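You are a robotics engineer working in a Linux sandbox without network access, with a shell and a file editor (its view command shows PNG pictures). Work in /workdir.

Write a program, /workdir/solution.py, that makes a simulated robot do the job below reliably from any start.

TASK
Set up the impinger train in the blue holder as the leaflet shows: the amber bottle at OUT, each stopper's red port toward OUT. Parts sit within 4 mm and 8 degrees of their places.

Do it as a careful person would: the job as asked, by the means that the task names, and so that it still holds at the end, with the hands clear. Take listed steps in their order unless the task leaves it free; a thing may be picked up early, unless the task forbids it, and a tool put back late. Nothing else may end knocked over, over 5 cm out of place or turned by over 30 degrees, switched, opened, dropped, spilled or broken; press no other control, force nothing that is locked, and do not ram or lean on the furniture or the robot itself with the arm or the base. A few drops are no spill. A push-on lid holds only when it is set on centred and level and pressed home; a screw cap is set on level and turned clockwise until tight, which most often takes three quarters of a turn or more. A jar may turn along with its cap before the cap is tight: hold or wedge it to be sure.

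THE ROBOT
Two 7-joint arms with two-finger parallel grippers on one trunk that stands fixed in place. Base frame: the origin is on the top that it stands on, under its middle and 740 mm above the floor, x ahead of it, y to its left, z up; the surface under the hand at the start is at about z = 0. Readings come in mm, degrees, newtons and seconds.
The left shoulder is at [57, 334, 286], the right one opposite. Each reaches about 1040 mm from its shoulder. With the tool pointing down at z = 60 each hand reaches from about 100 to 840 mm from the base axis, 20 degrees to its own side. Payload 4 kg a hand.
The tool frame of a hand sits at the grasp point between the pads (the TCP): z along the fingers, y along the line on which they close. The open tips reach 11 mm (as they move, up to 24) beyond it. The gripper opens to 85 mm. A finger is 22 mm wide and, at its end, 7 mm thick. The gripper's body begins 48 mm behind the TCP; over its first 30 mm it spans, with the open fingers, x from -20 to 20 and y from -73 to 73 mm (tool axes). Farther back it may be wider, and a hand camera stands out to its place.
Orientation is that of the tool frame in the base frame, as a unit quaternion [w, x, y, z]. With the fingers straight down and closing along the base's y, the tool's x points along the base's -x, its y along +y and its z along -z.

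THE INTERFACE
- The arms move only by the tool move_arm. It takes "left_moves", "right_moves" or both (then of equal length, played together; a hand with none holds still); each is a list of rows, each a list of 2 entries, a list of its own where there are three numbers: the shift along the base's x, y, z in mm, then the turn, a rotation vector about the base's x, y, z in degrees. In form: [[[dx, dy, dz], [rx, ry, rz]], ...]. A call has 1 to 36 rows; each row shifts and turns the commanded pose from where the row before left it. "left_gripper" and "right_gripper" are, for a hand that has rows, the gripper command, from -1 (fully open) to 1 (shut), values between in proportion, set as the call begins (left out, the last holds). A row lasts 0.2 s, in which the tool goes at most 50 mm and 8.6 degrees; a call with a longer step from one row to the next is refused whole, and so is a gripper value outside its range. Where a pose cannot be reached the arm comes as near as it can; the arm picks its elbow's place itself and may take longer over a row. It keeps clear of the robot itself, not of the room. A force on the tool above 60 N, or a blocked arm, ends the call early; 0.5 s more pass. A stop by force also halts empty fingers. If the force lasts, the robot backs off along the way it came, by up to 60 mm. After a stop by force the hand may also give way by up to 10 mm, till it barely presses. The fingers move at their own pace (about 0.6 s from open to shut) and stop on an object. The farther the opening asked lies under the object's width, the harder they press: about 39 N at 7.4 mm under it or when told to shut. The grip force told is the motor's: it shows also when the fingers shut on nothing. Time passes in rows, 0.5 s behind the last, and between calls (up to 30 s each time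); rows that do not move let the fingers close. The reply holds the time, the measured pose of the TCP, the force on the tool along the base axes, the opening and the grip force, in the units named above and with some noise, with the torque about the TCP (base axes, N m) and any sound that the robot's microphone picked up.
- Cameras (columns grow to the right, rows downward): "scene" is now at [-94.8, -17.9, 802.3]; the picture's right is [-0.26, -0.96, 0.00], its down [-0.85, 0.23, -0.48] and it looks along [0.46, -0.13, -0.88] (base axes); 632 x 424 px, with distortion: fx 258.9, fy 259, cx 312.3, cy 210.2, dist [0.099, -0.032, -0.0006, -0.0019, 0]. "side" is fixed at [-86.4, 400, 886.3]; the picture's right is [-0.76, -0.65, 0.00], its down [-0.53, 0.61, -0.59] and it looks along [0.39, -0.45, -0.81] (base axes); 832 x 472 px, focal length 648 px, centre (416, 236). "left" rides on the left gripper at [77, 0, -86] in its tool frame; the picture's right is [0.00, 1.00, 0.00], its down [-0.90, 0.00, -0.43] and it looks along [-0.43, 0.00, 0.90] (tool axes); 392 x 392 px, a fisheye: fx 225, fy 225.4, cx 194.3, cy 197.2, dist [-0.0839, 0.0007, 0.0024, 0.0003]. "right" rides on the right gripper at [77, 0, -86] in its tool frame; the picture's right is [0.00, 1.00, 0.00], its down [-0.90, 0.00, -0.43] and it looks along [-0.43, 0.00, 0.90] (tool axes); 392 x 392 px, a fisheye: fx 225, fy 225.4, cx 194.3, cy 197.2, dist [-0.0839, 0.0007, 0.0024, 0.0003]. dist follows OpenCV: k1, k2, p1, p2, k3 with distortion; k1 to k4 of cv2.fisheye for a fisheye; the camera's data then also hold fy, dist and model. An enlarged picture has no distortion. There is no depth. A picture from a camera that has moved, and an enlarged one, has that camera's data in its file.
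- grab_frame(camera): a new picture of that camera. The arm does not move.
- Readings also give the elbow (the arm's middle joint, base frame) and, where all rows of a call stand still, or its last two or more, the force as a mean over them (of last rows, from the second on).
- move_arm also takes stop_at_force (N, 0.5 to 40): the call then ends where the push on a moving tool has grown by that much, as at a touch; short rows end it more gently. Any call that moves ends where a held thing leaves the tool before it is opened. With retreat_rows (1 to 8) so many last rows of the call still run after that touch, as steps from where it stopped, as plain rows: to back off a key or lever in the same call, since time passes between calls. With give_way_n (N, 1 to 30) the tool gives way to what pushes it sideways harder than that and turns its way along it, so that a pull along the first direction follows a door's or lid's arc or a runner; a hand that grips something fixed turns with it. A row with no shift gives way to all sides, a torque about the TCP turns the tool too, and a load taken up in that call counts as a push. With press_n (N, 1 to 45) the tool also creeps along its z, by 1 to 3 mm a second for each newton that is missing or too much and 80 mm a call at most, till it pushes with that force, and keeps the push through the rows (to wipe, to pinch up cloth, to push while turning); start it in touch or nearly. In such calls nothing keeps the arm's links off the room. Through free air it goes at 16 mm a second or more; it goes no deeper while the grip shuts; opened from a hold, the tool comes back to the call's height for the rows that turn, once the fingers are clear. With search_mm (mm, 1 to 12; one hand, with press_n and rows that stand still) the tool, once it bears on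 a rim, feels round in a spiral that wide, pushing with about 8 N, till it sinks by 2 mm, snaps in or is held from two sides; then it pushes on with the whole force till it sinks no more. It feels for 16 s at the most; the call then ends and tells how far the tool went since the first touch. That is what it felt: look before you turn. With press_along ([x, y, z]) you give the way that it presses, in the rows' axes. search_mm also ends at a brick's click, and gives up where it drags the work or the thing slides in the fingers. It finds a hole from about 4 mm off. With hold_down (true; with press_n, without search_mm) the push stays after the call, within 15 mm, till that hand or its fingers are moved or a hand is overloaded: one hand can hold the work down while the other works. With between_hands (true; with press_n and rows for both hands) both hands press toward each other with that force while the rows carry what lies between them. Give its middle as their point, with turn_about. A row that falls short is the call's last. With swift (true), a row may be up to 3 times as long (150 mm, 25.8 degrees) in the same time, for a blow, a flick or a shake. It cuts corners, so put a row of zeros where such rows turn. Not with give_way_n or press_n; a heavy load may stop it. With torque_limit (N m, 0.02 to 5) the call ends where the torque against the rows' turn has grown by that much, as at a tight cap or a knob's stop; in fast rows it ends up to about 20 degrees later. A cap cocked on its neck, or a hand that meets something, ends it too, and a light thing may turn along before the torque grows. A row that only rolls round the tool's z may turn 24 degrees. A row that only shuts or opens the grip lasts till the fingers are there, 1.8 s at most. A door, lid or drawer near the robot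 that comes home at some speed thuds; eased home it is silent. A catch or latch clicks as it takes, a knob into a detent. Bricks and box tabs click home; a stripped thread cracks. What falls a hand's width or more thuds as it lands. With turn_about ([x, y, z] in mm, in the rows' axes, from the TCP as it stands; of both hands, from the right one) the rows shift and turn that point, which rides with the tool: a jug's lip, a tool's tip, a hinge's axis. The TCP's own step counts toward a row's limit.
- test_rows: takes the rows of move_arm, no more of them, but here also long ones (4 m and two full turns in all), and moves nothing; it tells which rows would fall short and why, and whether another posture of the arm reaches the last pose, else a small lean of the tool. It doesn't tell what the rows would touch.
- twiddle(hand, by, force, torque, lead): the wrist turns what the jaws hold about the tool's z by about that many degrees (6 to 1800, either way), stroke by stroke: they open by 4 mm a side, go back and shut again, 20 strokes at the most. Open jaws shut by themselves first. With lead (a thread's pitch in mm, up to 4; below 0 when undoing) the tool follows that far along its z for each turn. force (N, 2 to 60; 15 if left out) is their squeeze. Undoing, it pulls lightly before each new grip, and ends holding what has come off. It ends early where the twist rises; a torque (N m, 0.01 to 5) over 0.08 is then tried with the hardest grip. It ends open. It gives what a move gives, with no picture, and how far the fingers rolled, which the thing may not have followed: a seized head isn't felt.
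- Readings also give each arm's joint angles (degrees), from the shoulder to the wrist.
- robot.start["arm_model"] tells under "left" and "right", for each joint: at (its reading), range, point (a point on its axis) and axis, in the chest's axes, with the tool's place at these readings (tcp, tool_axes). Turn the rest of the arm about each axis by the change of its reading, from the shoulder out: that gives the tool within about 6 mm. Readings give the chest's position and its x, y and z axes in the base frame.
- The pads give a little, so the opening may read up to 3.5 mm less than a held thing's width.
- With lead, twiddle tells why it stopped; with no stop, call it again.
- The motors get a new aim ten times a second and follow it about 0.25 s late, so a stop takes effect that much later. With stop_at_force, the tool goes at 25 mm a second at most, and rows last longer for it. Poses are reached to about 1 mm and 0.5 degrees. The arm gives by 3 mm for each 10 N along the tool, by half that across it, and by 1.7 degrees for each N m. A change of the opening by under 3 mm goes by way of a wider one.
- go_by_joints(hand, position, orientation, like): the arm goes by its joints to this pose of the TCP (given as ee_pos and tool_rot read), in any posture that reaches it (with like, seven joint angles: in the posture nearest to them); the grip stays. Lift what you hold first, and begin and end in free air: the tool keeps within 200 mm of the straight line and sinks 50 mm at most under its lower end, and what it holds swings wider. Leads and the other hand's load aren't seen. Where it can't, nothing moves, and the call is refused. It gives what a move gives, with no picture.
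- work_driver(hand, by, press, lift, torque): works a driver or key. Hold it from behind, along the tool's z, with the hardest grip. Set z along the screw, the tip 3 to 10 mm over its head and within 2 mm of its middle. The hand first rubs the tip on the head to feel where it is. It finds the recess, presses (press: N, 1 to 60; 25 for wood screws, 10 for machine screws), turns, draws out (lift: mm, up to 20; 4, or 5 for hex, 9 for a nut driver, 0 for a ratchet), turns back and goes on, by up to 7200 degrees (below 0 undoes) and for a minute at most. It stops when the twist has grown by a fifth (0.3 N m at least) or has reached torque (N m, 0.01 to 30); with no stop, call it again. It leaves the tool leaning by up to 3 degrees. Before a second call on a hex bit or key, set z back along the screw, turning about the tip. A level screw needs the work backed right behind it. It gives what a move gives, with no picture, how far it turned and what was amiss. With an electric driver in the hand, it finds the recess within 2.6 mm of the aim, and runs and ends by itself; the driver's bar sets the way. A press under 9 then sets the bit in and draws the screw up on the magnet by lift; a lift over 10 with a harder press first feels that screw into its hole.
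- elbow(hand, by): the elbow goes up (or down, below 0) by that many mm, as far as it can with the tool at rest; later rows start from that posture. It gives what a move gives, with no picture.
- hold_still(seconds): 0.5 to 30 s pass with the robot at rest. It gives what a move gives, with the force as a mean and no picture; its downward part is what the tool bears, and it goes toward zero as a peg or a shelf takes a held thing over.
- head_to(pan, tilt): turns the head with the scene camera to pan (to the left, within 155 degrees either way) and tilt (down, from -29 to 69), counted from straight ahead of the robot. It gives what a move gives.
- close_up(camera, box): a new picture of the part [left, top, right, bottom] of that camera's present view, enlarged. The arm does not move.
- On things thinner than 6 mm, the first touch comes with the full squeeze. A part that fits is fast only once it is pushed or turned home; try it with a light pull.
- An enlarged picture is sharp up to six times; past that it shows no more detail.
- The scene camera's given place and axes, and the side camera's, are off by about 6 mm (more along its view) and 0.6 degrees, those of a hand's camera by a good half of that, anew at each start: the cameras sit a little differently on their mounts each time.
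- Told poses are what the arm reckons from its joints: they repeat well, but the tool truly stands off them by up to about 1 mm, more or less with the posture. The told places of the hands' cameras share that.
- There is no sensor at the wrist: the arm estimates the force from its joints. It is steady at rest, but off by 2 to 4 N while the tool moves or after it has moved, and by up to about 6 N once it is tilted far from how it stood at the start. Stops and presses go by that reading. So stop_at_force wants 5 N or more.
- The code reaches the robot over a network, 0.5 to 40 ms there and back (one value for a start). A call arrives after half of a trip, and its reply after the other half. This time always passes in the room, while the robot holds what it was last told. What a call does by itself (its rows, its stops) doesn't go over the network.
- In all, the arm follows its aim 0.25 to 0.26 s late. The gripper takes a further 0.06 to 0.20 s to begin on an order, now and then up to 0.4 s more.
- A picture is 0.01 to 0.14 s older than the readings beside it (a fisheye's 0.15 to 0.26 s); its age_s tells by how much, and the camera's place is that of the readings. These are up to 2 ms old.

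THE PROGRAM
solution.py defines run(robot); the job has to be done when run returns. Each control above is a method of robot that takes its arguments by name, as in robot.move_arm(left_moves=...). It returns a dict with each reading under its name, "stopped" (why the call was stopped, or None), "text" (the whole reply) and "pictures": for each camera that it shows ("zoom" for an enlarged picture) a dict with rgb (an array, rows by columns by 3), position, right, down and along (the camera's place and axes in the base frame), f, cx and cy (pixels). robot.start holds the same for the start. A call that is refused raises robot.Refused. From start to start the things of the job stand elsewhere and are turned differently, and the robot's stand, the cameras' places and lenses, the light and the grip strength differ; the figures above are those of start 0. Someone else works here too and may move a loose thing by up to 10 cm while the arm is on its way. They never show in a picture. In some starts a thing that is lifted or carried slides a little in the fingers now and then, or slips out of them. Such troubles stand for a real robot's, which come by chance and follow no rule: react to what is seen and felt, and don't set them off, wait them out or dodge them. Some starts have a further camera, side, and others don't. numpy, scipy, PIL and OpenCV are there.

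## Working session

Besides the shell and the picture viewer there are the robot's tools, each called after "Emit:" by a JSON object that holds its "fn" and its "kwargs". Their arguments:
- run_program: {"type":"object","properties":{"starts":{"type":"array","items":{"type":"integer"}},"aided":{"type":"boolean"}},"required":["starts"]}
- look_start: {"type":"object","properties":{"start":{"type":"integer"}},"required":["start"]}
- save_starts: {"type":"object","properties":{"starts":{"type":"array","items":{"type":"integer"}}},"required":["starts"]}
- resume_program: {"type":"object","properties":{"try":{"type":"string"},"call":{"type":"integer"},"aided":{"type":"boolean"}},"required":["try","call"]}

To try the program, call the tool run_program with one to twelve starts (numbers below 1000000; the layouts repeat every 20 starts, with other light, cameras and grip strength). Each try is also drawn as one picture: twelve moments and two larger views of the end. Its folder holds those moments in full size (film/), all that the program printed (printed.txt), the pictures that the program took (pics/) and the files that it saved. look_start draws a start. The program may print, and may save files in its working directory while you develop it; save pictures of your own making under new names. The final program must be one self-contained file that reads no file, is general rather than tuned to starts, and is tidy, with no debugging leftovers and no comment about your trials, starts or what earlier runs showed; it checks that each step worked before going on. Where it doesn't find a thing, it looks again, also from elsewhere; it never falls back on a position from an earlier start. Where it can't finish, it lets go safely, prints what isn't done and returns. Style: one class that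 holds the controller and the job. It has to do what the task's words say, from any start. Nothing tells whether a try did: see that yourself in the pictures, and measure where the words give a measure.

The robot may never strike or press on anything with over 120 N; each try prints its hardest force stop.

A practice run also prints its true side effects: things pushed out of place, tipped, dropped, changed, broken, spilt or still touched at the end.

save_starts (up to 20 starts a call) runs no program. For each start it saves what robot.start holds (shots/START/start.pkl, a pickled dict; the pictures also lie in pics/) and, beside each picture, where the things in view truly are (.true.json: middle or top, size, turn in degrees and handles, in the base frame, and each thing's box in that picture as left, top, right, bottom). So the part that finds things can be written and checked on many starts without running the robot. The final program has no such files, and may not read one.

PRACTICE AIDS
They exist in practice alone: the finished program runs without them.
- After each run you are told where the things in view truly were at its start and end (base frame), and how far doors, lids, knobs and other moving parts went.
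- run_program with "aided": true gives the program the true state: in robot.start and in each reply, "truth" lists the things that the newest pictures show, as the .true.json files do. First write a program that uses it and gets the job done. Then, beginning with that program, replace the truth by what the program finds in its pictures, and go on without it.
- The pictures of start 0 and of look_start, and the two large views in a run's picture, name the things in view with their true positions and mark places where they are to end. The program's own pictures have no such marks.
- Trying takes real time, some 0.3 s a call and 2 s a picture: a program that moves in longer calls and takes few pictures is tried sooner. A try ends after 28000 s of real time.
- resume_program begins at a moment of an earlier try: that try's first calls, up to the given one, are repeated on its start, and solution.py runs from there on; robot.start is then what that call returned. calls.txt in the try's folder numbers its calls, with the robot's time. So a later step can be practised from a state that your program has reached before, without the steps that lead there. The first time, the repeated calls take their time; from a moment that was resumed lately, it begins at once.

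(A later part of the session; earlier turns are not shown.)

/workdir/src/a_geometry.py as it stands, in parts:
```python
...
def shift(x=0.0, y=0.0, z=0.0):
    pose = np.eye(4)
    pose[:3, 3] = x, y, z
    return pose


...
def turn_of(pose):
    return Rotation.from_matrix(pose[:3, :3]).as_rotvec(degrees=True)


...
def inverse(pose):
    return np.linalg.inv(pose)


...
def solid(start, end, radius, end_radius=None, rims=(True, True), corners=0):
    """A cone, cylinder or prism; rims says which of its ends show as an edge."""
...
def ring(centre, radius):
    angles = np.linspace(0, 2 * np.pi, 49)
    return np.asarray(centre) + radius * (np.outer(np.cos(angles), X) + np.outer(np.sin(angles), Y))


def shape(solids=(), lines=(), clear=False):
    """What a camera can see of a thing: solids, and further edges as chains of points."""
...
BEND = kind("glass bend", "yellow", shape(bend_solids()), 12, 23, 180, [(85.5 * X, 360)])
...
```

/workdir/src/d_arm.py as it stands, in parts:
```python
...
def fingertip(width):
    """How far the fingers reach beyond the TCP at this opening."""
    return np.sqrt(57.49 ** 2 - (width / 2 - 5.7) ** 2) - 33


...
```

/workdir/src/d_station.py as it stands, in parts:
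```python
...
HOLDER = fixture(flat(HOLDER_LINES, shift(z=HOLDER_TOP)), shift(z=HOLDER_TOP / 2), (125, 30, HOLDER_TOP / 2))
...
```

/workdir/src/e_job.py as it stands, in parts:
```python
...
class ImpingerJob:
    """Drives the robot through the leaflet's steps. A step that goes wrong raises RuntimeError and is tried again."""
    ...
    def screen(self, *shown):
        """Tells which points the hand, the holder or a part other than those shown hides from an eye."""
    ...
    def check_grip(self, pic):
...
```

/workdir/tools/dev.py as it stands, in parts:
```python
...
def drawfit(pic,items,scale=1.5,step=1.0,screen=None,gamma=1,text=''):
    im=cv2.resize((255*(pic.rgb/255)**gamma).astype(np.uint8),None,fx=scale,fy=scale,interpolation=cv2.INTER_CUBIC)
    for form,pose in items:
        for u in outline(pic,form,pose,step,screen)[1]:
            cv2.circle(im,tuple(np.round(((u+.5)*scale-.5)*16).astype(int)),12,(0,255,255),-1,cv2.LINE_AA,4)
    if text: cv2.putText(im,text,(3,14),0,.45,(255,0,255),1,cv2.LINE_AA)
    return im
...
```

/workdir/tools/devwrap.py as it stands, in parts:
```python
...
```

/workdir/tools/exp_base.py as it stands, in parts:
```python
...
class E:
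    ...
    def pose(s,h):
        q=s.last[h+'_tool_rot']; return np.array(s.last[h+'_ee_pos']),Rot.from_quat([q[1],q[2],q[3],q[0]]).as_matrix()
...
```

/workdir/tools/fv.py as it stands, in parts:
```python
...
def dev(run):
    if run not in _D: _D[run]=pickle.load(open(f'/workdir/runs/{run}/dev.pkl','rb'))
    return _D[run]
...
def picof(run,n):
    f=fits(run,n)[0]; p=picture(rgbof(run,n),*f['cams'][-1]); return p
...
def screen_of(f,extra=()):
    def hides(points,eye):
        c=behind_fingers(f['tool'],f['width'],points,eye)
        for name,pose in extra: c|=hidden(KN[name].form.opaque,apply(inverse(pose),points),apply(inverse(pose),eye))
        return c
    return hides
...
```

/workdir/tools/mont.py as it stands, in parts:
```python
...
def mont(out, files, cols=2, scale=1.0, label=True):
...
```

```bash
                break
            camera = poses[i] @ CAMERA
            if angle_between(point - camera[:3, 3], camera[:3, 2]) < 42 and gaps(poses[i:i + 1], balls)[0] > 8:
                cost = costs[i] + 15 * hidden(screens, point + 12 * np.array([X, Y, -X, -Y]), camera[:3, 3]).sum()
                best = min(best, (cost, poses[i]), key=lambda option: option[0])
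        return best

    def go_over(self, point, tips, width=85, like=None):
        """Takes the hand that is best placed over a point, if any is; like is a hand with its next pose."""
        options = []
        for hand in HANDS:
            liked = bool(like) and like[0] == hand
            cost, pose = self.viewpoint(hand, point, tips, like[1] if liked else None)
            cost += length((point - shoulder(hand))[:2]) / 10 + 12 * (hand != self.hand) - 60 * liked
            options.append((cost, hand, pose))
        _, hand, pose = min(options, key=lambda option: option[0])
        if pose is not None:
            self.use(hand)
            self.travel(pose, width)
        return pose is not None

    def sight(self, part, reach, freedom):
        """Measures a part that is not in the hand from where the hand is; returns how well it shows."""
        form = seen_as(part.kind, part.pose)
        corners = apply(part.pose, np.vstack([end for s in form.solids for end in s.ends]))
        middle = (corners.min(0) + corners.max(0)) / 2
        pic = self.look(middle, length(corners - middle).max() + 16)
        frame = inverse(part.pose) @ shift(*apply(part.pose, part.kind.mark))
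        part.pose, score = locate(pic, form, [part.pose], frame, (reach, reach, 0), freedom, self.screen(part))
        return score

    # ------------------------------------------------------------ what stands where

    def seated(self):
        return without([slot.part for slot in self.slots], None)

    def solids(self, fixed, skip=()):
        """The parts, and with fixed the robot's own columns, as solids in the base frame."""
        parts = without(self.loose + self.seated(), *skip)
        return ROBOT * fixed + [solid(*apply(part.pose, [s.start, s.start + s.long * s.axes[2]]), max(s.radii))
                                for part in parts for s in part.kind.form.solids]

    def obstacles(self, skip=(), fixed=True):
        """A function that gives, for each tool pose, how far its balls stay from everything."""
        solids = self.solids(fixed, skip)
        starts, axes = np.array([[s.start, s.axes[2]] for s in solids]).reshape(-1, 2, 3).transpose(1, 0, 2)
        halves, radii = np.array([[s.long / 2, max(s.radii)] for s in solids]).reshape(-1, 2).T
        middles, spans = starts + halves[:, None] * axes, (60 + halves + radii)[:, None]
        boxes = [(inverse(thing.pose @ thing.kind.middle), thing.kind.half) for thing in self.fixtures]

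        def gaps(poses, balls):
            points = np.einsum("pij,bj->pbi", poses[:, :3, :3], balls[:, :3]) + poses[:, None, :3, 3]
            gap = points[..., 2] + 8
            for into, half in boxes:
                gap = np.minimum(gap, outside(abs(apply(into, points)) - half))
            points = points.reshape(-1, 3)
            close = ((middles > points.min(0) - spans) & (middles < points.max(0) + spans)).all(1)
            if close.any():
                along = points @ axes[close].T - (middles * axes)[close].sum(1)
                squared = (points ** 2).sum(1)[:, None] - 2 * points @ middles[close].T + (middles[close] ** 2).sum(1)
                side = np.sqrt(np.maximum(squared - along ** 2, 0)) - radii[close]
                away = outside(np.stack([side, abs(along) - halves[close]], -1))
                gap = np.minimum(gap, away.min(1).reshape(gap.shape))
            return (gap - balls[:, 3]).min(1)
        return gaps

    def prepare(self):
        """Takes both hands out of the way and calibrates their cameras."""
        for hand in HANDS:
            self.switch_to(hand)
            self.rise(400 - self.order[2, 3], 40)
        for hand in sorted(HANDS, key=lambda hand: -self.now[f"{hand}_ee_pos"][1] * HANDS[hand]):
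            self.switch_to(hand)
            self.by_joints(self.parking())
        for hand in HANDS:
            self.use(hand)
            self.calibrate()

    def head_on(self, point, radius):
        self.call("head_to", pan=float(bearing(point + 90 * X)), tilt=60)
        self.frame("scene")
        return self.look(point, radius, "scene")

    def find_station(self):
        """Finds the holder, its OUT end and the fixed things around it."""
        for x, y in ((300, -200), (300, 150), (300, -500), (300, 450), (550, -300), (550, 300)):
            holder = holder_in(self.head_on(np.array([x, y, HOLDER_TOP]), 300))
            if holder is not None:
                break
        else:
            raise RuntimeError("the blue holder is not in sight")
        pic = self.head_on(holder[:3, 3], 190)
        holder = next(pose for pose in (holder_in(pic), holder) if pose is not None)
        self.holder = SimpleNamespace(kind=HOLDER, pose=holder)
        self.fixtures = [self.holder]
        for what, guess, radius, reach in ((LEAFLET, shift(0, 200), 380, 140), (PLATE, shift(200), 230, 100)):
            pic_of = self.look(apply(holder @ guess @ what.middle, (0, 0, what.half[2])), radius, "scene")
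            pose = spot(pic_of, what.form, holder @ guess, reach, range(-14, 15, 2), 4)
            if pose is not None or what is LEAFLET:
                self.fixtures.append(SimpleNamespace(kind=what, pose=holder @ guess if pose is None else pose))
        top = apply(holder, HOLDER_TOP * Z)
        for tips in (260, 330):
            exact = holder_in(self.look(top, 150)) if self.go_over(top, tips) else None
            if exact is not None:
                break
        else:
            raise RuntimeError("the hand's camera does not show the holder")
        exact = exact if exact[:3, 0] @ holder[:3, 0] > 0 else exact @ turn(180 * Z)
        for thing in self.fixtures:
            thing.pose = shift(*(exact - holder)[:3, 3]) @ thing.pose
        self.holder.pose = exact if shows_arrow(pic, holder) else exact @ turn(180 * Z)
        self.slots = train(self.holder)

    def note(self, pic, close, fallen):
        """Enters the loose parts in a picture into the map; a close one overrules what was seen before."""
        gaps, fingers = self.obstacles(self.loose), self.screen()

        def in_sight(point, eye):
            ray = point + np.arange(2, min(eye[2] - point[2], 260), 6)[:, None] * (eye - point) / (eye - point)[2]
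            return (length((point - self.holder.pose[:3, 3])[:2]) < 900 and not fingers(point[None], eye)[0]
                    and gaps(np.eye(4)[None], np.pad(ray, ((0, 0), (0, 1))))[0] > 0)

        finds = detect(pic, in_sight, fingers, fallen)
        for part in finds:
            rivals = [old for old in self.loose if overlap(part, old)]
            part.misses = max([old.misses for old in rivals if old.kind is part.kind], default=0)
            if all(part.score + 0.25 * close > old.score for old in rivals):
                self.loose = without(self.loose, *rivals) + [part]
        for old in without(self.loose, *finds) * close:
            if in_full(pic, old.kind, old.pose) and in_sight(apply(old.pose, old.kind.mark), pic.eye):
                pose = resting_fit(pic, old.kind, old.pose, 1.5, fingers)
                old.score = min(old.score, agreement(pic, seen_as(old.kind, pose), pose, 1.5, fingers))
        self.loose = [part for part in self.loose if part.score > 0.3]
        return [part for part in self.loose if any(part is find for find in finds)]

    def scan(self, point, again):
        """The loose parts around a point of the table."""
        return self.note(self.look(point, 165), again, again) if self.go_over(point, 290) else []

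    def survey(self, wanted=None):
        """Looks over the table around the holder, from other places each time, until the wanted kind shows."""
        again = self.surveys > 0
        aside = (0, 110, 55, 165)[self.surveys % 4]
        self.surveys += 1
        lanes = np.arange(-440 - 220 * again, 441 + 220 * again, 220) + aside + self.holder.pose[1, 3]
        reaches = np.arange(115 - aside / 2, 620 + 100 * again, 215)
        cells = [np.array([x, y, 20]) for i, y in enumerate(lanes) for x in reaches[::(-1) ** i]]
        leaflets = [inverse(thing.pose) for thing in self.fixtures if thing.kind is LEAFLET]
        for cell in cells[::1 if self.hand == "right" else -1]:
            if any(abs(x) < 120 and y > 100 for x, y, _ in (apply(into, cell) for into in leaflets)):
                continue
            if any(part.kind is wanted and part.score > 0.45 for part in self.scan(cell, again)):
                return
        tubes = np.array([part.pose[:3, 3] for part in self.loose if part.kind is TUBE and part.pose[2, 2] > 0.9])
        tubes = tubes[length(tubes - np.median(tubes, 0)) < 90] if len(tubes) else tubes
        if len(tubes) > 1 and not any(thing.kind is RACK for thing in self.fixtures):
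            along = np.linalg.svd(tubes - tubes.mean(0))[2][0]
            self.fixtures.append(SimpleNamespace(kind=RACK, pose=shift(*tubes.mean(0)[:2]) @ turn(bearing(along) * Z)))

    def seek(self, slot):
        """A loose part for a slot, seen afresh from above."""
        if self.dropped is not None:
            place, self.dropped = self.dropped, None
            self.scan(np.append(place[:2], 15), True)
        surveys = 0
        while True:
            parts = [part for part in self.loose if part.kind is slot.kind]
            if not parts:
                if surveys == 2:
                    raise RuntimeError(f"no {slot.kind.name} is in sight")
                surveys += 1
                self.survey(slot.kind)
                continue
            options = [(part, self.plan(part, slot)) for part in sorted(parts, key=lambda part: -part.score)[:4]]
            part, way = min(options, key=lambda option: min(option[1].cost, 500) + 300 * option[0].misses
                            + 1500 * max(0, 0.55 - option[0].score))
            point = apply(part.pose, part.kind.mark)
            if self.go_over(point, 215 + 0.4 * point[2], 60, way.hand and (way.hand, part.pose @ way.grasp)):
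                finds = self.note(self.look(point, 125), True, slot.tries > 1 or part.pose[2, 2] < 0.9)
                finds = [find for find in finds if find.kind is slot.kind]
                if finds:
                    return min(finds, key=lambda find: length(apply(find.pose, find.kind.mark) - point)
                               - 300 * find.score)
            self.loose = without(self.loose, part)

    # ------------------------------------------------------------ planning

    def skew(self, part):
        """By how much a seated part has to turn to point toward OUT."""
        return wrap(bearing(self.holder.pose[:3, 0]) - bearing(part.pose[:3, 0]))

    def target(self, slot):
        """Where a slot's part belongs. Going in there, it also draws a slightly skewed stopper straight."""
        mouths = np.array([apply(below.part.pose @ turn(np.clip(self.skew(below.part), -6, 6) * Z), socket)
                           for below, socket in slot.sockets])
        way = bearing(mouths[1] - mouths[0] if len(mouths) > 1 else self.holder.pose[:3, 0])
        return shift(*mouths.mean(0) - slot.depth * Z) @ turn(way * Z)

    def strain(self, hand, tools, width, gaps, rise):
        """How awkward and how tight it is to get to each of these tool poses, and up from there."""
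        slack = np.minimum(posture(hand, tools)[1], posture(hand, shift(z=rise + 30) @ tools)[1])
        fit = (slack > 0) & (lean_of(tools) < STEEPEST + 4)
        costs = np.where(fit, 4 * np.maximum(0, 12 - slack), np.inf)
        if fit.any():
            balls, tools = tool_balls(width), tools[fit]
            steps = shift(z=5) @ tools, shift(z=25) @ tools, tools @ shift(z=-25), tools @ shift(z=-50)
            room = np.min([gaps(step, balls) for step in steps], 0)
            free = np.minimum(room, gaps(tools, balls)) > 0.3
            costs[fit] += np.where(free, 2 * np.maximum(0, 8 - room) ** 2, np.inf)
        return costs

    def way_in(self, hand, slot, grasp, width, gaps):
        """The cost of the best turn about its axis with which a part, held so, goes into its slot, and that turn.

        It favours a wrist in mid range and a camera on the OUT side, where the train is not built yet.
        """
        spins = np.array([turn(angle * Z) for angle in range(0, 360, slot.kind.period)])
        tools = self.target(slot) @ spins @ grasp
        costs = self.strain(hand, tools, round(width) + RELEASE, gaps, slot.depth)
        costs += abs(posture(hand, tools)[0][:, 6]) / 15 + 8 * (1 - tools[:, :3, 0] @ self.holder.pose[:3, 0])
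        return costs.min(), spins[costs.argmin()]

    def plan(self, part, slot):
        """The best hand and grasp to take a part to its slot, or to a free spot if none leads there."""
        gaps = self.obstacles([part])
        ways = grasps(part.kind, part.pose)
        tools = np.array([part.pose @ way.grasp for way in ways])
        rng = np.random.default_rng(slot.tries)
        options = []
        for hand in HANDS:
            reach = sum(length((thing.pose[:3, 3] - shoulder(hand))[:2]) for thing in (part, self.holder))
            extra = reach / 25 + 10 * (hand != self.hand)
            options += [(way.cost + extra + 25 * part.misses * rng.random(), hand, way)
                        for way, slack in zip(ways, posture(hand, tools)[1]) if slack > 0]
        best = SimpleNamespace(cost=np.inf, hand=None)
        for cost, hand, way in sorted(options, key=lambda option: option[0]):
            if cost >= best.cost:
                break
            cost += self.strain(hand, (part.pose @ way.grasp)[None], way.width + OPENING, gaps, slot.depth)[0]
            if cost < best.cost:
                cost += min(self.way_in(hand, slot, way.grasp, way.width, gaps)[0], DETOUR + 3 * lean_of(way.grasp))
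                if cost < best.cost:
                    best = SimpleNamespace(**{**vars(way), "cost": cost, "hand": hand})
        return best

    def free_spot(self, slot):
        """A resting pose beside the holder for the held part, from which it can be taken to its slot."""
        held, gaps = self.held, self.obstacles()
        stances = [placed(held.origin, held.origin[2, 3] * Z)] * int(held.origin[2, 2] < 0.9)
        stances += [np.eye(4)] * (held.kind is not TUBE)
        stances += [] if stances else held.kind.rests[1][:1]
        spots = np.array([self.holder.pose @ shift(x, y) for x in range(-320, 321, 40) for y in (-150, -115, 110)])
        spots = spots[(gaps(spots, np.array([[0, 0, 60, 50]])) > 0) & (spots[:, 0, 3] > 150)]
        poses = np.array([spot @ turn(way * Z) @ shift(*-apply(stance, held.point)[:2]) @ stance
                          for spot in spots for way in range(0, 360, 30) for stance in stances]).reshape(-1, 4, 4)
        costs = self.strain(self.hand, poses @ inverse(held.pose), round(held.width) + RELEASE, gaps, 40)
        costs += np.random.default_rng(slot.tries).uniform(0, 20, len(poses)) + 100 * (poses[:, 2, 2] < 0.9)
        options = [(costs[i] + self.plan(SimpleNamespace(kind=held.kind, pose=poses[i], misses=0), slot).cost, i)
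                   for i in np.argsort(costs)[:12] if np.isfinite(costs[i])]
        if not options:
            raise RuntimeError(f"there is no room to set the {held.kind.name} down")
        return poses[min(options)[1]]

    # ------------------------------------------------------------ taking and putting

    def grip(self, part, slot):
        """Closes the fingers on a part."""
        what, way = part.kind, self.plan(part, slot)
        part.misses += 1
        if not way.hand:
            raise RuntimeError(f"the fingers cannot get at the {what.name}")
        self.use(way.hand)
        self.travel(part.pose @ way.grasp @ shift(z=-40), way.width + OPENING)
        freedom = np.array([3, 3, 0, 0, 0, 0 if part.pose[2, 2] > 0.9 and what.period == 15 else 6])
        if self.sight(part, 7, freedom) < 0.42:
            part.score = min(part.score, 0.5) - 0.1
            raise RuntimeError(f"the {what.name} is not where it was")
        if self.creep(part.pose @ way.grasp @ shift(z=-38), part.pose @ way.grasp):
            raise RuntimeError(f"the fingers met something on their way to the {what.name}")
        if self.sight(part, 2.4, freedom / 2) < 0.3:
            raise RuntimeError(f"the {what.name} is not between the fingers")
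        if apart(self.order, part.pose @ way.grasp) > 0.9:
            self.creep(part.pose @ way.grasp)
        self.play([STILL] * 4, max(0, way.width - 9))
        if abs(self.reading("width") - way.width) > 3.5:
            raise RuntimeError(f"the fingers did not get the {what.name}")
        pose = inverse(self.tool()) @ part.pose
        self.held = SimpleNamespace(kind=what, pose=shift(y=-apply(pose, way.point)[1]) @ pose, point=way.point,
                                    width=self.reading("width"), origin=part.pose)
        self.loose = without(self.loose, part)

    def check_grip(self, pic):
        """Measures how the held part sits in the fingers, and gives up the step if it has slid."""
        held, tool, screen = self.held, self.tool(), self.screen(self.held)
        what, pose = held.kind, tool @ held.pose
        closing = held.pose[1, :3]
        across = unit(np.cross(closing, Z))
        frame = rigid(np.stack([across, closing, np.cross(across, closing)], 1), held.point)
        rolling = X * (what is BEND and held.width < 20) + Z * (what is STOPPER)
        firm = np.array([1, 0.7, 1.5, 0.5, 1.5, 1.5 * (what.period > 15)])
        found, score = locate(pic, what.form, [pose], frame, (1.8, 1.2, 0), firm + np.append(0 * X, rolling), screen)
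        if score < 0.62:
            rolls = range(-24, 25, 8) if rolling.any() else [0]
            drops = range(0, 25 if what.width == 36 else 9, 8)
            guesses = [pose @ frame @ shift(z=-drop) @ turn(tilt * Y) @ turn(roll * rolling) @ inverse(frame)
                       for drop in drops for tilt in range(-24, 25, 6) for roll in rolls]
            loose = firm * [3, 1, 3, 1, 3, 1] + np.append(0 * X, 5 * rolling)
            slid, better = locate(pic, what.form, guesses, frame, (7, 0, 4.2), loose, screen)
            found = slid if better > max(score + 0.07, 0.35) else found
        held.pose = inverse(tool) @ found
        if apart(found @ frame, pose @ frame) > 6:
            raise RuntimeError(f"the {what.name} slid in the fingers")

    def aim(self, slot, reach, least):
        """Measures the sockets and the held part in one picture; tells whether the sockets showed well enough."""
        tool = self.tool()
        points = [apply(self.target(slot), slot.depth * Z), (tool @ self.held.pose)[:3, 3], tool[:3, 3]]
        points += [apply(below.part.pose, socket) for below, socket in slot.sockets]
        pic = self.look_at(points, 44 if slot.kind.width > 30 else 31)
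        self.check_grip(pic)
        shown = True
        for below, socket in slot.sockets:
            part = below.part
            freedom = [3, 3, 0, 0, 0, 0.3 if part is self.holder else 4 * (part.kind.period == 360)]
            pose, score = locate(pic, part.kind.form, [part.pose], shift(*socket), (reach, reach, 0), freedom,
                                 self.screen(part))
            shown &= score > least
            part.pose = pose if score > least else part.pose
        return shown

    def stand_off(self, hover, slot):
        """A pose beside and above this one from which the camera sees the sockets past the held part."""
        aside = unit(hover[:3, 0] * [1, 1, 0]) * (32 + slot.kind.width)
        gaps, balls = self.obstacles(), self.balls(self.hand)
        for share in (1, 0.6, 0):
            for rise in range(20, 100, 10):
                pose = shift(*(rise * Z - share * aside)) @ hover
                across = np.linspace(shift(z=-12) @ pose, shift(z=rise - 12) @ hover, 6)
                if posture(self.hand, pose)[1] > 0 and gaps(across, balls).min() > 4:
                    return pose
        return shift(z=40) @ hover

    def insert(self, slot, spin):
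        """Puts the held part into its sockets and pushes it home."""
        def tool_at(height):
            return shift(z=height) @ self.target(slot) @ spin @ inverse(self.held.pose)

        self.travel(self.stand_off(tool_at(slot.depth + GAP), slot))
        if not self.aim(slot, 5, 0.3):
            raise RuntimeError(f"the socket for the {slot.kind.name} does not show")
        hover = tool_at(slot.depth + GAP)
        self.creep(placed(hover, np.append(hover[:2, 3], self.order[2, 3])), hover)
        self.aim(slot, 1.8, 0.55)
        strides = int(np.ceil((slot.depth - 12) / 5))
        rows = downward(*[1.5] * 9, *np.diff(np.linspace(12, slot.depth, strides + 1)), *[1.5] * 7)
        felt = self.play(self.rows_to([tool_at(slot.depth + GAP)], 5) + rows, stop_at_force=12)
        robust = slot.kind.width > 30 or slot.jams > 0
        if felt and robust and (self.tool() - tool_at(0))[2, 3] > 4:
            self.play([STILL] * 3, press_n=15, search_mm=3 + min(slot.jams, 2), press_along=[0, 0, -1])
        if not felt or abs((self.tool() - tool_at(0))[2, 3]) > 4:
            slot.jams += 1
            raise RuntimeError(f"the {slot.kind.name} does not go in")

    def release(self):
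        """Opens the fingers and backs off; returns the part as it was left."""
        part = SimpleNamespace(kind=self.held.kind, pose=self.tool() @ self.held.pose, score=0.6, misses=0)
        width, self.held = self.held.width, None
        self.play([STILL] * 3, width + RELEASE)
        self.play(self.rows_to([self.order @ shift(z=-40)], 10))
        return part

    def set_down(self, pose):
        """Lowers the held part by feel to a resting pose and lets it go."""
        clear = 110 if self.held.kind is TUBE and pose[2, 2] > 0.9 else 30
        self.travel(shift(z=clear) @ pose @ inverse(self.held.pose))
        self.check_grip(self.look(apply(self.tool() @ self.held.pose, self.held.kind.mark), 60))
        if not self.creep(*[shift(z=height) @ pose @ inverse(self.held.pose) for height in (clear - 2, 4)]):
            self.play(downward(*[1] * 12), stop_at_force=6)
        self.loose.append(self.release())

    def shows_seated(self, slot):
        """Whether a slot's part shows in its place, from where the hand is or else from above."""
        part, place = slot.part, self.target(slot)[:3, 3]
        upright = placed(turn(bearing(part.pose[:3, 0]) * Z), place)
        for least in (0.45, 0.33):
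            part.pose = upright
            if self.sight(part, 3.6, [1.5, 1.5, 0, 0, 0, 4 * (part.kind.period > 15)]) > least:
                return True
            if least > 0.4:
                self.go_over(apply(upright, part.kind.mark), 215)
        return False

    def straighten(self, slot):
        """Turns a seated stopper until its red port points toward OUT."""
        for _ in range(3):
            if abs(self.skew(slot.part)) < 4.5:
                return
            part = slot.part
            self.grip(part, slot)
            self.creep(part.pose @ turn(self.skew(part) * Z) @ inverse(part.pose) @ self.order)
            slot.part = self.release()
            self.shows_seated(slot)
        if abs(self.skew(slot.part)) > 7:
            raise RuntimeError("a stopper's red port does not point toward OUT")

    def fill(self, slot):
        """One try at a slot."""
        if not self.held:
            self.grip(self.seek(slot), slot)
            self.rise(135 if slot.kind is TUBE else 40, 12)
        cost, spin = self.way_in(self.hand, slot, inverse(self.held.pose), self.held.width, self.obstacles())
        if cost > DETOUR + 200:
            self.set_down(self.free_spot(slot))
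            return
        self.insert(slot, spin)
        slot.part = self.release()
        slot.done = self.shows_seated(slot)
        if not slot.done:
            slot.part, self.dropped = None, self.target(slot)[:3, 3]
        elif slot.kind is TUBE:
            slot.part, slot.sockets[0][0].part.kind = None, FITTED

    def inspect(self, slot):
        """Looks once more at a seated part, and sets a stopper straight that has been turned."""
        if not self.shows_seated(slot):
            raise RuntimeError(f"the {slot.part.kind.name} does not show in its place")
        if slot.kind is STOPPER:
            self.straighten(slot)

    def attempt(self, step, *arguments):
        """Runs a step and tells whether it ran through; after a mishap the hand backs off upward."""
        try:
            step(*arguments)
            return True
        except self.troubles as trouble:
            print(trouble)
        try:
            if not self.held:
                self.play([STILL] * 3, min(85, self.reading("width") + RELEASE))
            self.rise(np.clip(270 - self.order[2, 3], 0, 130), 15)
        except self.troubles as trouble:
            print(trouble)
        return False

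    def build(self):
        for slot in self.slots:
            while not slot.done:
                if slot.tries == TRIES:
                    return
                slot.tries += 1
                self.attempt(self.fill, slot)
            if slot.kind is STOPPER:
                self.attempt(self.straighten, slot)
        for slot in self.slots:
            if slot.part and slot.depth == 12:
                self.attempt(self.go_over, apply(slot.part.pose, slot.part.kind.mark), 205)
                slot.done = self.attempt(self.inspect, slot) or self.attempt(self.inspect, slot)

    def run(self):
        if all(self.attempt(step) for step in (self.prepare, self.find_station, self.survey)):
            self.build()
        for _ in range(3):
            if self.held:
                self.attempt(self.set_down, self.held.origin)
        self.attempt(self.travel, self.parking())
        undone = [slot.kind.name for slot in self.slots if not slot.done] if self.slots else ["everything"]
        print("not done: " + ", ".join(undone) if undone else "the train is set up")


def run(robot):
    ImpingerJob(robot).run()
E
cat > tools/devwrap.py <<'E'


# ================= development logging (not part of the final file)
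import pickle as _pk, time as _tm, traceback as _tb
np.set_printoptions(suppress=True, linewidth=200, precision=1)
_LOG = open('log.txt', 'w'); _FITS = []; _CALLS = []; _J = [None]
def _say(*a):
    print(*a, file=_LOG, flush=True)
_print0 = print
def print(*a, **k):
    if 'file' not in k and _J[0]: _print0('  !!', *a, file=_LOG, flush=True); a = (f'[{_J[0].step.split(" ")[0]}]', str(a[0])[:60])
    _print0(*a, **k)
_locate0 = locate
def _name(form):
    return next((k.name for k in KINDS if k.form is form), 'head' if form is TUBE_HEAD else 'holder' if form is HOLDER.form else 'fitted')
def _truth(name, pose):
    key = {'clear bottle': 'clear', 'amber bottle': 'amber', 'head': 'dip', 'dip tube': 'dip', 'glass bend': 'bend', 'inlet filter': 'filter', 'hose barb': 'barb', 'fitted': 'stopper'}.get(name, name)
    c = apply(pose, [0, 0, {'clear': 50, 'amber': 50, 'dip': 58, 'filter': 23, 'barb': 23}.get(key, 20)])
    T = [t for t in _J[0].truth if key in t['name']]
    if not T: return f'c {c} yaw {bearing(pose[:3, 0]):.1f} tilt {angle_between(pose[:3, 2], Z):.1f}'
    t = min(T, key=lambda t: length(c - t['centre']))
    return f"c {c} err {c - t['centre']} yaw {bearing(pose[:3, 0]):.1f}/{t.get('yaw')} tilt {angle_between(pose[:3, 2], Z):.1f}/{t.get('tilt')}"
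def locate(pic, form, guesses, frame, reach, freedom, screen):
    p, s = _locate0(pic, form, guesses, frame, reach, freedom, screen)
    j = _J[0]; import sys
    who = sys._getframe(1).f_code.co_name
    if who == 'sight': who = sys._getframe(2).f_code.co_name
    pose = guesses[0] if len(guesses) == 1 else j.tool() @ j.held.pose
    n = _name(form); d = inverse(pose @ frame) @ p @ frame; who += '*' * (len(guesses) > 1)
    _say(f'   fit #{getattr(pic, "n", 0)} {who} {n} s {s:.2f} d {d[:3, 3]} r {turn_of(d)}', _truth(n, p))
    _FITS.append(dict(n=[getattr(pic, 'n', 0)], name=n, who=who, guess=pose, pose=p, score=s, frame=frame, reach=reach, freedom=freedom, tool=j.tool(), width=j.reading('width'),
                      cams=[(pic.pose, pic.focal, pic.centre)], held=j.held and (j.held.kind.name, j.held.pose, j.held.point, j.held.width), holder=j.holder.pose, hand=j.hand,
                      parts=[(s.part.kind.name, s.part.pose) for s in j.slots if s.part], step=j.step))
    return p, s
def _short(parts):
    return ' '.join(f"{p.kind.name.split()[0][:5]}{'' if p.pose[2,2] > .9 else '_L'}({p.pose[0,3]:.0f},{p.pose[1,3]:.0f}):{p.score*100:.0f}" for p in parts)
_Base = ImpingerJob
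class ImpingerJob(_Base):
    def __init__(self, robot):
        super().__init__(robot); _J[0] = self; self.truth = robot.start.get('truth', []); self.n = 0; self.t0 = _tm.time(); self.step = ''
    def call(self, control, **k):
        self.n += 1
        try: r = super().call(control, **k)
        except self.robot.Refused as e:
            _say(self.n, control, 'REFUSED', e); raise
        self.truth = r.get('truth', self.truth)
        _CALLS.append((self.n, control, k, {a: b for a, b in r.items() if a != 'pictures'}))
        if control in ('move_arm', 'go_by_joints'):
            rows = k.get(f'{self.hand}_moves', []); d = np.sum([x[0] for x in rows], 0) if rows else ''
            extra = [l for l in r['text'].split('\n') if not l.startswith(('t:', 'left_', 'right_', 'chest', 'head pan', 'left joints', 'right joints'))]
            _say(self.n, f't{r["t"]:.0f}', self.hand[0], control[:4], len(rows), d, {a: (round(b, 2) if isinstance(b, float) else b) for a, b in k.items() if 'moves' not in a and control == 'move_arm'} or '',
                 '->', np.array(self.reading('ee_pos')), 'F', np.array(self.reading('ft_force')), 'w', self.reading('width'), self.reading('grip_force'), r['stopped'] or '', ' | '.join(extra)[:300])
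        return r
    def look(self, *a, **k):
        p = super().look(*a, **k); p.n = self.n; return p
    def note(self, pic, *a, **k):
        f = super().note(pic, *a, **k)
        _say(f'   note #{pic.n}', _short(f))
        _FITS.append(dict(n=[pic.n], name='note', who='note', cams=[(pic.pose, pic.focal, pic.centre)], finds=[(p.kind.name, p.pose, p.score) for p in f], step=self.step, tool=self.tool(), width=self.reading('width'),
                          holder=self.holder.pose, fixtures=[(('HOLDER', 'LEAFLET', 'PLATE', 'RACK')[[t.kind is k for k in (HOLDER, LEAFLET, PLATE, RACK)].index(True)], t.pose) for t in self.fixtures],
                          loose=[(p.kind.name, p.pose, p.score) for p in self.loose], parts=[(s.part.kind.name, s.part.pose) for s in self.slots if s.part], hand=self.hand))
        return f
    def plan(self, part, slot):
        way = super().plan(part, slot); import sys
        if sys._getframe(1).f_code.co_name == 'grip':
            _say(f'  take {part.kind.name} {part.pose[:3,3]} {way.hand} cost {way.cost:.0f}', way.hand and f'lean {lean_of(part.pose@way.grasp):.0f}/{lean_of(way.grasp):.0f} w {way.width}')
        return way
    def set_down(self, pose):
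        _say('  set down', pose[:3, 3], 'up', pose[:3, 2]); return super().set_down(pose)
    def attempt(self, step, *a):
        slot = a[0] if a and hasattr(a[0], 'sockets') else None
        if slot:
            i = [s is slot for s in self.slots].index(True)
            self.step = f'{i + 20 * (step.__name__ == "inspect")} {step.__name__} {slot.kind.name} try {slot.tries}'
            _say(f'== {self.step} real {_tm.time() - self.t0:.0f} cpu {_tm.process_time():.0f}')
        def traced(*a):
            try: step(*a)
            except ValueError: _say(_tb.format_exc()); raise
        try: return super().attempt(traced, *a)
        finally: self.dump()
    def survey(self, *a):
        super().survey(*a)
        _say('MAP', _short(self.loose))
        _say('FIX', [(t.pose[:3, 3].round(1).tolist(), round(float(bearing(t.pose[:3, 0])), 1)) for t in self.fixtures])
    def dump(self):
        _pk.dump(dict(fits=_FITS, calls=_CALLS, mounts=self.mounts), open('dev.pkl', 'wb'))
    def run(self):
        try: super().run()
        except Exception:
            _say(_tb.format_exc()); _print0(_tb.format_exc()[-600:])
        _say('END real', round(_tm.time() - self.t0), 'cpu', round(_tm.process_time())); self.dump()
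E
tools/build.sh; awk 'length>120{print FILENAME": "FNR}' src/*.py; rm -f log.txt
```

```text
1543 solution.py
```

```bash
cd /workdir && sed -i 's/        if cost > DETOUR + 200:/        if np.isinf(cost):/' src/e_job.py && cat > tools/t16.py <<'E'
exec(open('tools/fv.py').read().split("if __name__")[0])
def job_at(run,f):
    j=ImpingerJob(SimpleNamespace(start={},Refused=KeyError)); j.hand='left'
    j.now={'left_ee_pos':f['tool'][:3,3],'left_tool_rot':np.roll(Rotation.from_matrix(f['tool'][:3,:3]).as_quat(),1),'left_width':f['width']}
    H=next(g for g in dev(run)['fits'] if g['name']=='holder')
    j.holder=SimpleNamespace(kind=HOLDER,pose=H['pose']); j.slots=[SimpleNamespace(part=SimpleNamespace(kind=KN[n],pose=shift(z=2)@p)) for n,p in f['parts']]
    return j
_l=locate; LOG=[]
def locate(*a):
    r=_l(*a); LOG.append(r); return r
ims=[]
for run in ('007_start0','007_start6'):
    seen={}
    for f in dev(run)['fits']:
        if f['name']=='note' or not f['held'] or f['name']!=f['held'][0] or 'try 1' not in f['step']: continue
        seen.setdefault(f['step'],[]).append(f)
    for st,F in seen.items():
        h0=F[0]['held'][1]
        if abs(np.linalg.det(h0[:3,:3])-1)>.01: continue
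        for f in F[:2]:
            j=job_at(run,f); k=KN[f['name']]; z=34 if k is BEND else (inverse(h0)@shift(z=fingertip(f['width'])-6))[2,3]
            j.held=SimpleNamespace(kind=k,pose=h0.copy(),point=z*Z,width=f['width']); LOG.clear(); t=time.time(); msg=''
            pic=picof(run,f['n'][-1])
            try: j.check_grip(pic)
            except RuntimeError as e: msg='SLID'
            d=inverse(h0@shift(z=z))@j.held.pose@shift(z=z)
            if len(LOG)>1: print(run[-1],f['n'][-1],k.name,[round(s,2) for _,s in LOG],d[:3,3].round(1),turn_of(d).round(1),msg,f'{time.time()-t:.1f}s')
            if msg: ims.append(drawfit(pic,[(k.form,f['tool']@j.held.pose)],1.25,1.5,j.screen(j.held),.8,str(f['n'][-1])))
mont('tmp/a.png',ims,4)
E
python3 tools/t16.py
```

```text
0 71 clear bottle [0.57, 0.57] [-0.5  0.9 -0.5] [0.8 0.1 0. ]  0.7s
0 73 clear bottle [0.56, 0.56] [-0.5  0.8 -0.1] [ 0.5 -0.   0. ]  0.7s
0 95 clear bottle [0.54, 0.54] [-0.6  1.  -0.2] [ 0.9  0.4 -0. ]  0.8s
0 97 clear bottle [0.56, 0.57] [-0.8  0.6  0. ] [ 0.4  0.3 -0. ]  0.7s
0 121 clear bottle [0.5, 0.5] [-1.2  1.3 -0.2] [ 0.3  0.7 -0. ]  0.8s
0 123 clear bottle [0.54, 0.54] [-1.4  1.   0.1] [ 0.3  0.6 -0. ]  0.7s
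0 146 amber bottle [0.36, 0.69] [ -0.8   1.1 -19.5] [-0.1  0.7 -0. ] SLID 0.7s
0 148 amber bottle [0.39, 0.79] [ -0.6   0.8 -17.2] [3.5 1.6 0. ] SLID 0.7s
0 241 stopper [0.61, 0.61] [-1.4 -1.3 -2.2] [0.3 0.  0.3]  1.4s
0 346 dip tube [0.52, 0.56] [ 0.1  0.5 -2. ] [ 0.8  0.  -0. ]  0.5s
0 369 dip tube [0.56, 0.57] [-1.1  1.3 -1.5] [ 0.2 -0.6  0. ]  0.5s
0 371 dip tube [0.52, 0.53] [-0.8  1.1 -1.2] [ 0.5 -0.6  0. ]  0.5s
0 394 glass bend [0.6, 0.61] [ 1.4 -0.2 -1.8] [ 0.9  0.4 -0. ]  1.3s
0 396 glass bend [0.59, 0.56] [ 1.3  0.5 -1.5] [1.1 0.  1.1]  1.3s
0 427 glass bend [0.46, 0.6] [ 6.  -0.4 -6.1] [-8.3 -8.7 -1. ] SLID 1.6s
0 429 glass bend [0.39, 0.55] [ 4.9 -0.7 -3. ] [-9.2  5.4  0.3] SLID 1.6s
0 487 inlet filter [0.62, 0.62] [ 0.6  0.3 -0.5] [ 0.2  0.4 -0. ]  0.6s
6 71 clear bottle [0.61, 0.61] [-1.4  0.6  0.1] [ 1. -0.  0.]  0.7s
6 73 clear bottle [0.58, 0.58] [-1.2  0.2  0.4] [ 0.7 -0.1  0. ]  0.6s
6 96 clear bottle [0.59, 0.59] [-0.9 -1.   0.1] [-0.5  0.9 -0. ]  0.7s
6 98 clear bottle [0.58, 0.58] [-1.1 -0.9  0.2] [-0.3  0.4 -0. ]  0.7s
6 122 clear bottle [0.58, 0.58] [-0.4  0.3  1.2] [0.3 1.3 0. ]  0.8s
6 124 clear bottle [0.61, 0.61] [-0.5 -0.   1.4] [0.3 0.9 0. ]  0.7s
6 300 dip tube [0.57, 0.58] [-1.1 -0.1 -0.8] [ 0.2 -0.5 -0. ]  0.4s
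6 323 dip tube [0.55, 0.56] [ 0.5 -1.2 -1.3] [ 0.4 -0.1 -0. ]  0.5s
6 325 dip tube [0.58, 0.62] [ 0.9 -0.8 -1.3] [ 0.4 -0.2 -0. ]  0.5s
6 348 dip tube [0.58, 0.58] [ 0.3  1.4 -0.9] [ 0.4 -0.4  0. ]  0.4s
6 350 dip tube [0.6, 0.57] [ 0.3  1.3 -1. ] [ 0.   0.4 -0. ]  0.4s
6 375 glass bend [0.57, 0.5] [ 0.5 -1.4 -1. ] [ 0.1 -0.1 -0.8]  1.3s
6 489 glass bend [0.6, 0.54] [ 0.6  1.9 -0.3] [-0.7 -0.3 -1. ]  1.4s
6 491 glass bend [0.57, 0.47] [ 0.8  1.8 -0.4] [-0.7 -0.2 -1.1]  1.5s
```

View /workdir/tmp/a.png

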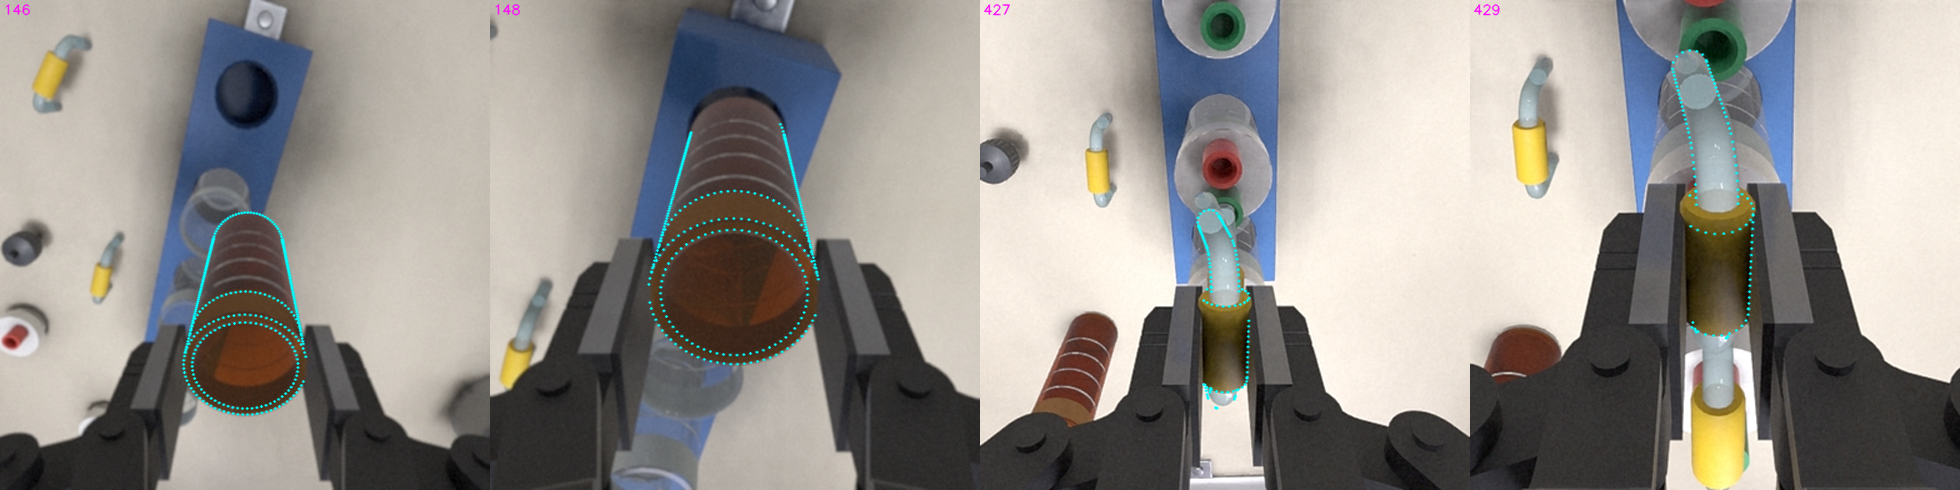

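```bash
cd /workdir && python3 tools/slides.py 007_start0 | cut -c1-200; cat > tools/t17.py <<'E'
exec(open('tools/fv.py').read().split("if __name__")[0])
def variant(disc,r,opq,top,rim):
    S=[solid((-12,0,34),(12,0,34),6.1)]; L=[]
    for side in (-1,1):
        arc=np.radians([0,22.5,45,67.5,90]); R=top
        spine=[(side*22.5,0,1.5)]+[(side*(22.5-R+R*np.cos(a)),0,34-R+R*np.sin(a)) for a in arc]
        S+=[solid((side*22.5,0,0),(side*22.5,0,1.5),2.5,r,rims=(rim in (0,2),rim in (1,2)))]
        S+=[solid(a,b,r,rims=(False,False)) for a,b in zip(spine,spine[1:])]
        if disc: L.append(ring((side*22.5,0,disc),r))
    f=shape(S,L)
    if not opq: f.opaque=S[:1]
    return f
cases=[]
for run in ('007_start0','007_start6'):
    for f in dev(run)['fits']:
        if f['name']=='glass bend' and 'try 1' in f['step'] and f['score']>.5 and abs(np.linalg.det(f['pose'][:3,:3])-1)<.01: cases.append((run,f))
cases=[c for c in cases if c[1]['n'][-1] in (363,365,373,375,394,396,489,491) or not c[1]['held']][:14]
print([(f['n'][-1],bool(f['held'])) for _,f in cases])
P=[picof(r,f['n'][-1]) for r,f in cases]
def test(*v):
    form=variant(*v); out=[]
    for p,(r,f) in zip(P,cases):
        out.append(locate(p,form,[f['pose']],shift(z=34),(.6,.6,0),[1,1,1,1,1,1],screen_of(f))[1])
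    print(v,np.round(out,2),np.mean(out).round(3))
for v in [(0,3.5,1,10,2),(0,3.5,0,10,2),(20,3.5,0,10,2),(20,3.5,0,10,1),(20,3.5,0,10,0),(18,3.5,0,10,1),(22,3.5,0,10,1),(20,3.5,0,12,1),(20,3.5,0,14,1),(20,3.5,0,8,1),(20,3.3,0,12,1),(20,3.7,0,12,1)]: test(*v)
ims=[drawfit(P[i],[],2,text=str(cases[i][1]['n'][-1])) for i in (0,1,3,5)]
mont('tmp/a.png',ims,2)
E
python3 tools/t17.py
```

```text
007_start0 15 carries
    amber impinger bottle call 144 rows 8 slide [-0.9   0.35 17.  ] tilt 0->1 grip 38.6
    amber impinger bottle call 147 rows 15 slide [-3.05 -0.29 -0.74] tilt 1->4 grip 38.6
    amber impinger bottle call 150 rows 4 slide [ 2.33 -0.5  -5.5 ] tilt 5->5 grip 38.3
    amber impinger bottle call 151 rows 3 slide [ 1.74 -0.   -3.37] tilt 5->4 grip 38.8
    glass bend call 426 rows 24 slide [ 0.21 -2.22 -1.31] tilt 0->9 grip 30.7
[(383, False), (386, False), (394, True), (396, True), (412, False), (417, False), (419, False), (363, False), (365, False), (373, True), (375, True), (478, False), (481, False), (489, True)]
(0, 3.5, 1, 10, 2) [0.68 0.68 0.58 0.6  0.63 0.75 0.73 0.76 0.76 0.65 0.58 0.67 0.65 0.6 ] 0.665
(0, 3.5, 0, 10, 2) [0.57 0.59 0.48 0.51 0.55 0.62 0.65 0.64 0.67 0.56 0.52 0.56 0.56 0.53] 0.573
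(20, 3.5, 0, 10, 2) [0.52 0.54 0.43 0.45 0.47 0.56 0.6  0.59 0.61 0.51 0.46 0.51 0.51 0.49] 0.518
(20, 3.5, 0, 10, 1) [0.53 0.55 0.45 0.46 0.5  0.58 0.61 0.6  0.63 0.51 0.46 0.54 0.53 0.48] 0.531
(20, 3.5, 0, 10, 0) [0.54 0.56 0.43 0.44 0.51 0.6  0.61 0.61 0.62 0.49 0.45 0.55 0.54 0.49] 0.531
(18, 3.5, 0, 10, 1) [0.57 0.59 0.5  0.47 0.52 0.61 0.61 0.62 0.64 0.49 0.47 0.59 0.53 0.49] 0.549
(22, 3.5, 0, 10, 1) [0.52 0.54 0.43 0.46 0.49 0.56 0.59 0.57 0.62 0.49 0.45 0.55 0.54 0.49] 0.522
(20, 3.5, 0, 12, 1) [0.53 0.57 0.46 0.47 0.51 0.57 0.62 0.6  0.64 0.52 0.47 0.54 0.53 0.48] 0.536
(20, 3.5, 0, 14, 1) [0.54 0.56 0.45 0.46 0.5  0.56 0.62 0.61 0.63 0.52 0.48 0.53 0.52 0.46] 0.532
(20, 3.5, 0, 8, 1) [0.53 0.54 0.44 0.44 0.49 0.58 0.6  0.6  0.61 0.5  0.45 0.54 0.52 0.48] 0.524
(20, 3.3, 0, 12, 1) [0.56 0.59 0.44 0.49 0.52 0.57 0.6  0.59 0.62 0.49 0.48 0.55 0.54 0.46] 0.536
(20, 3.7, 0, 12, 1) [0.5  0.53 0.45 0.45 0.48 0.55 0.59 0.59 0.62 0.52 0.45 0.53 0.51 0.47] 0.516
```

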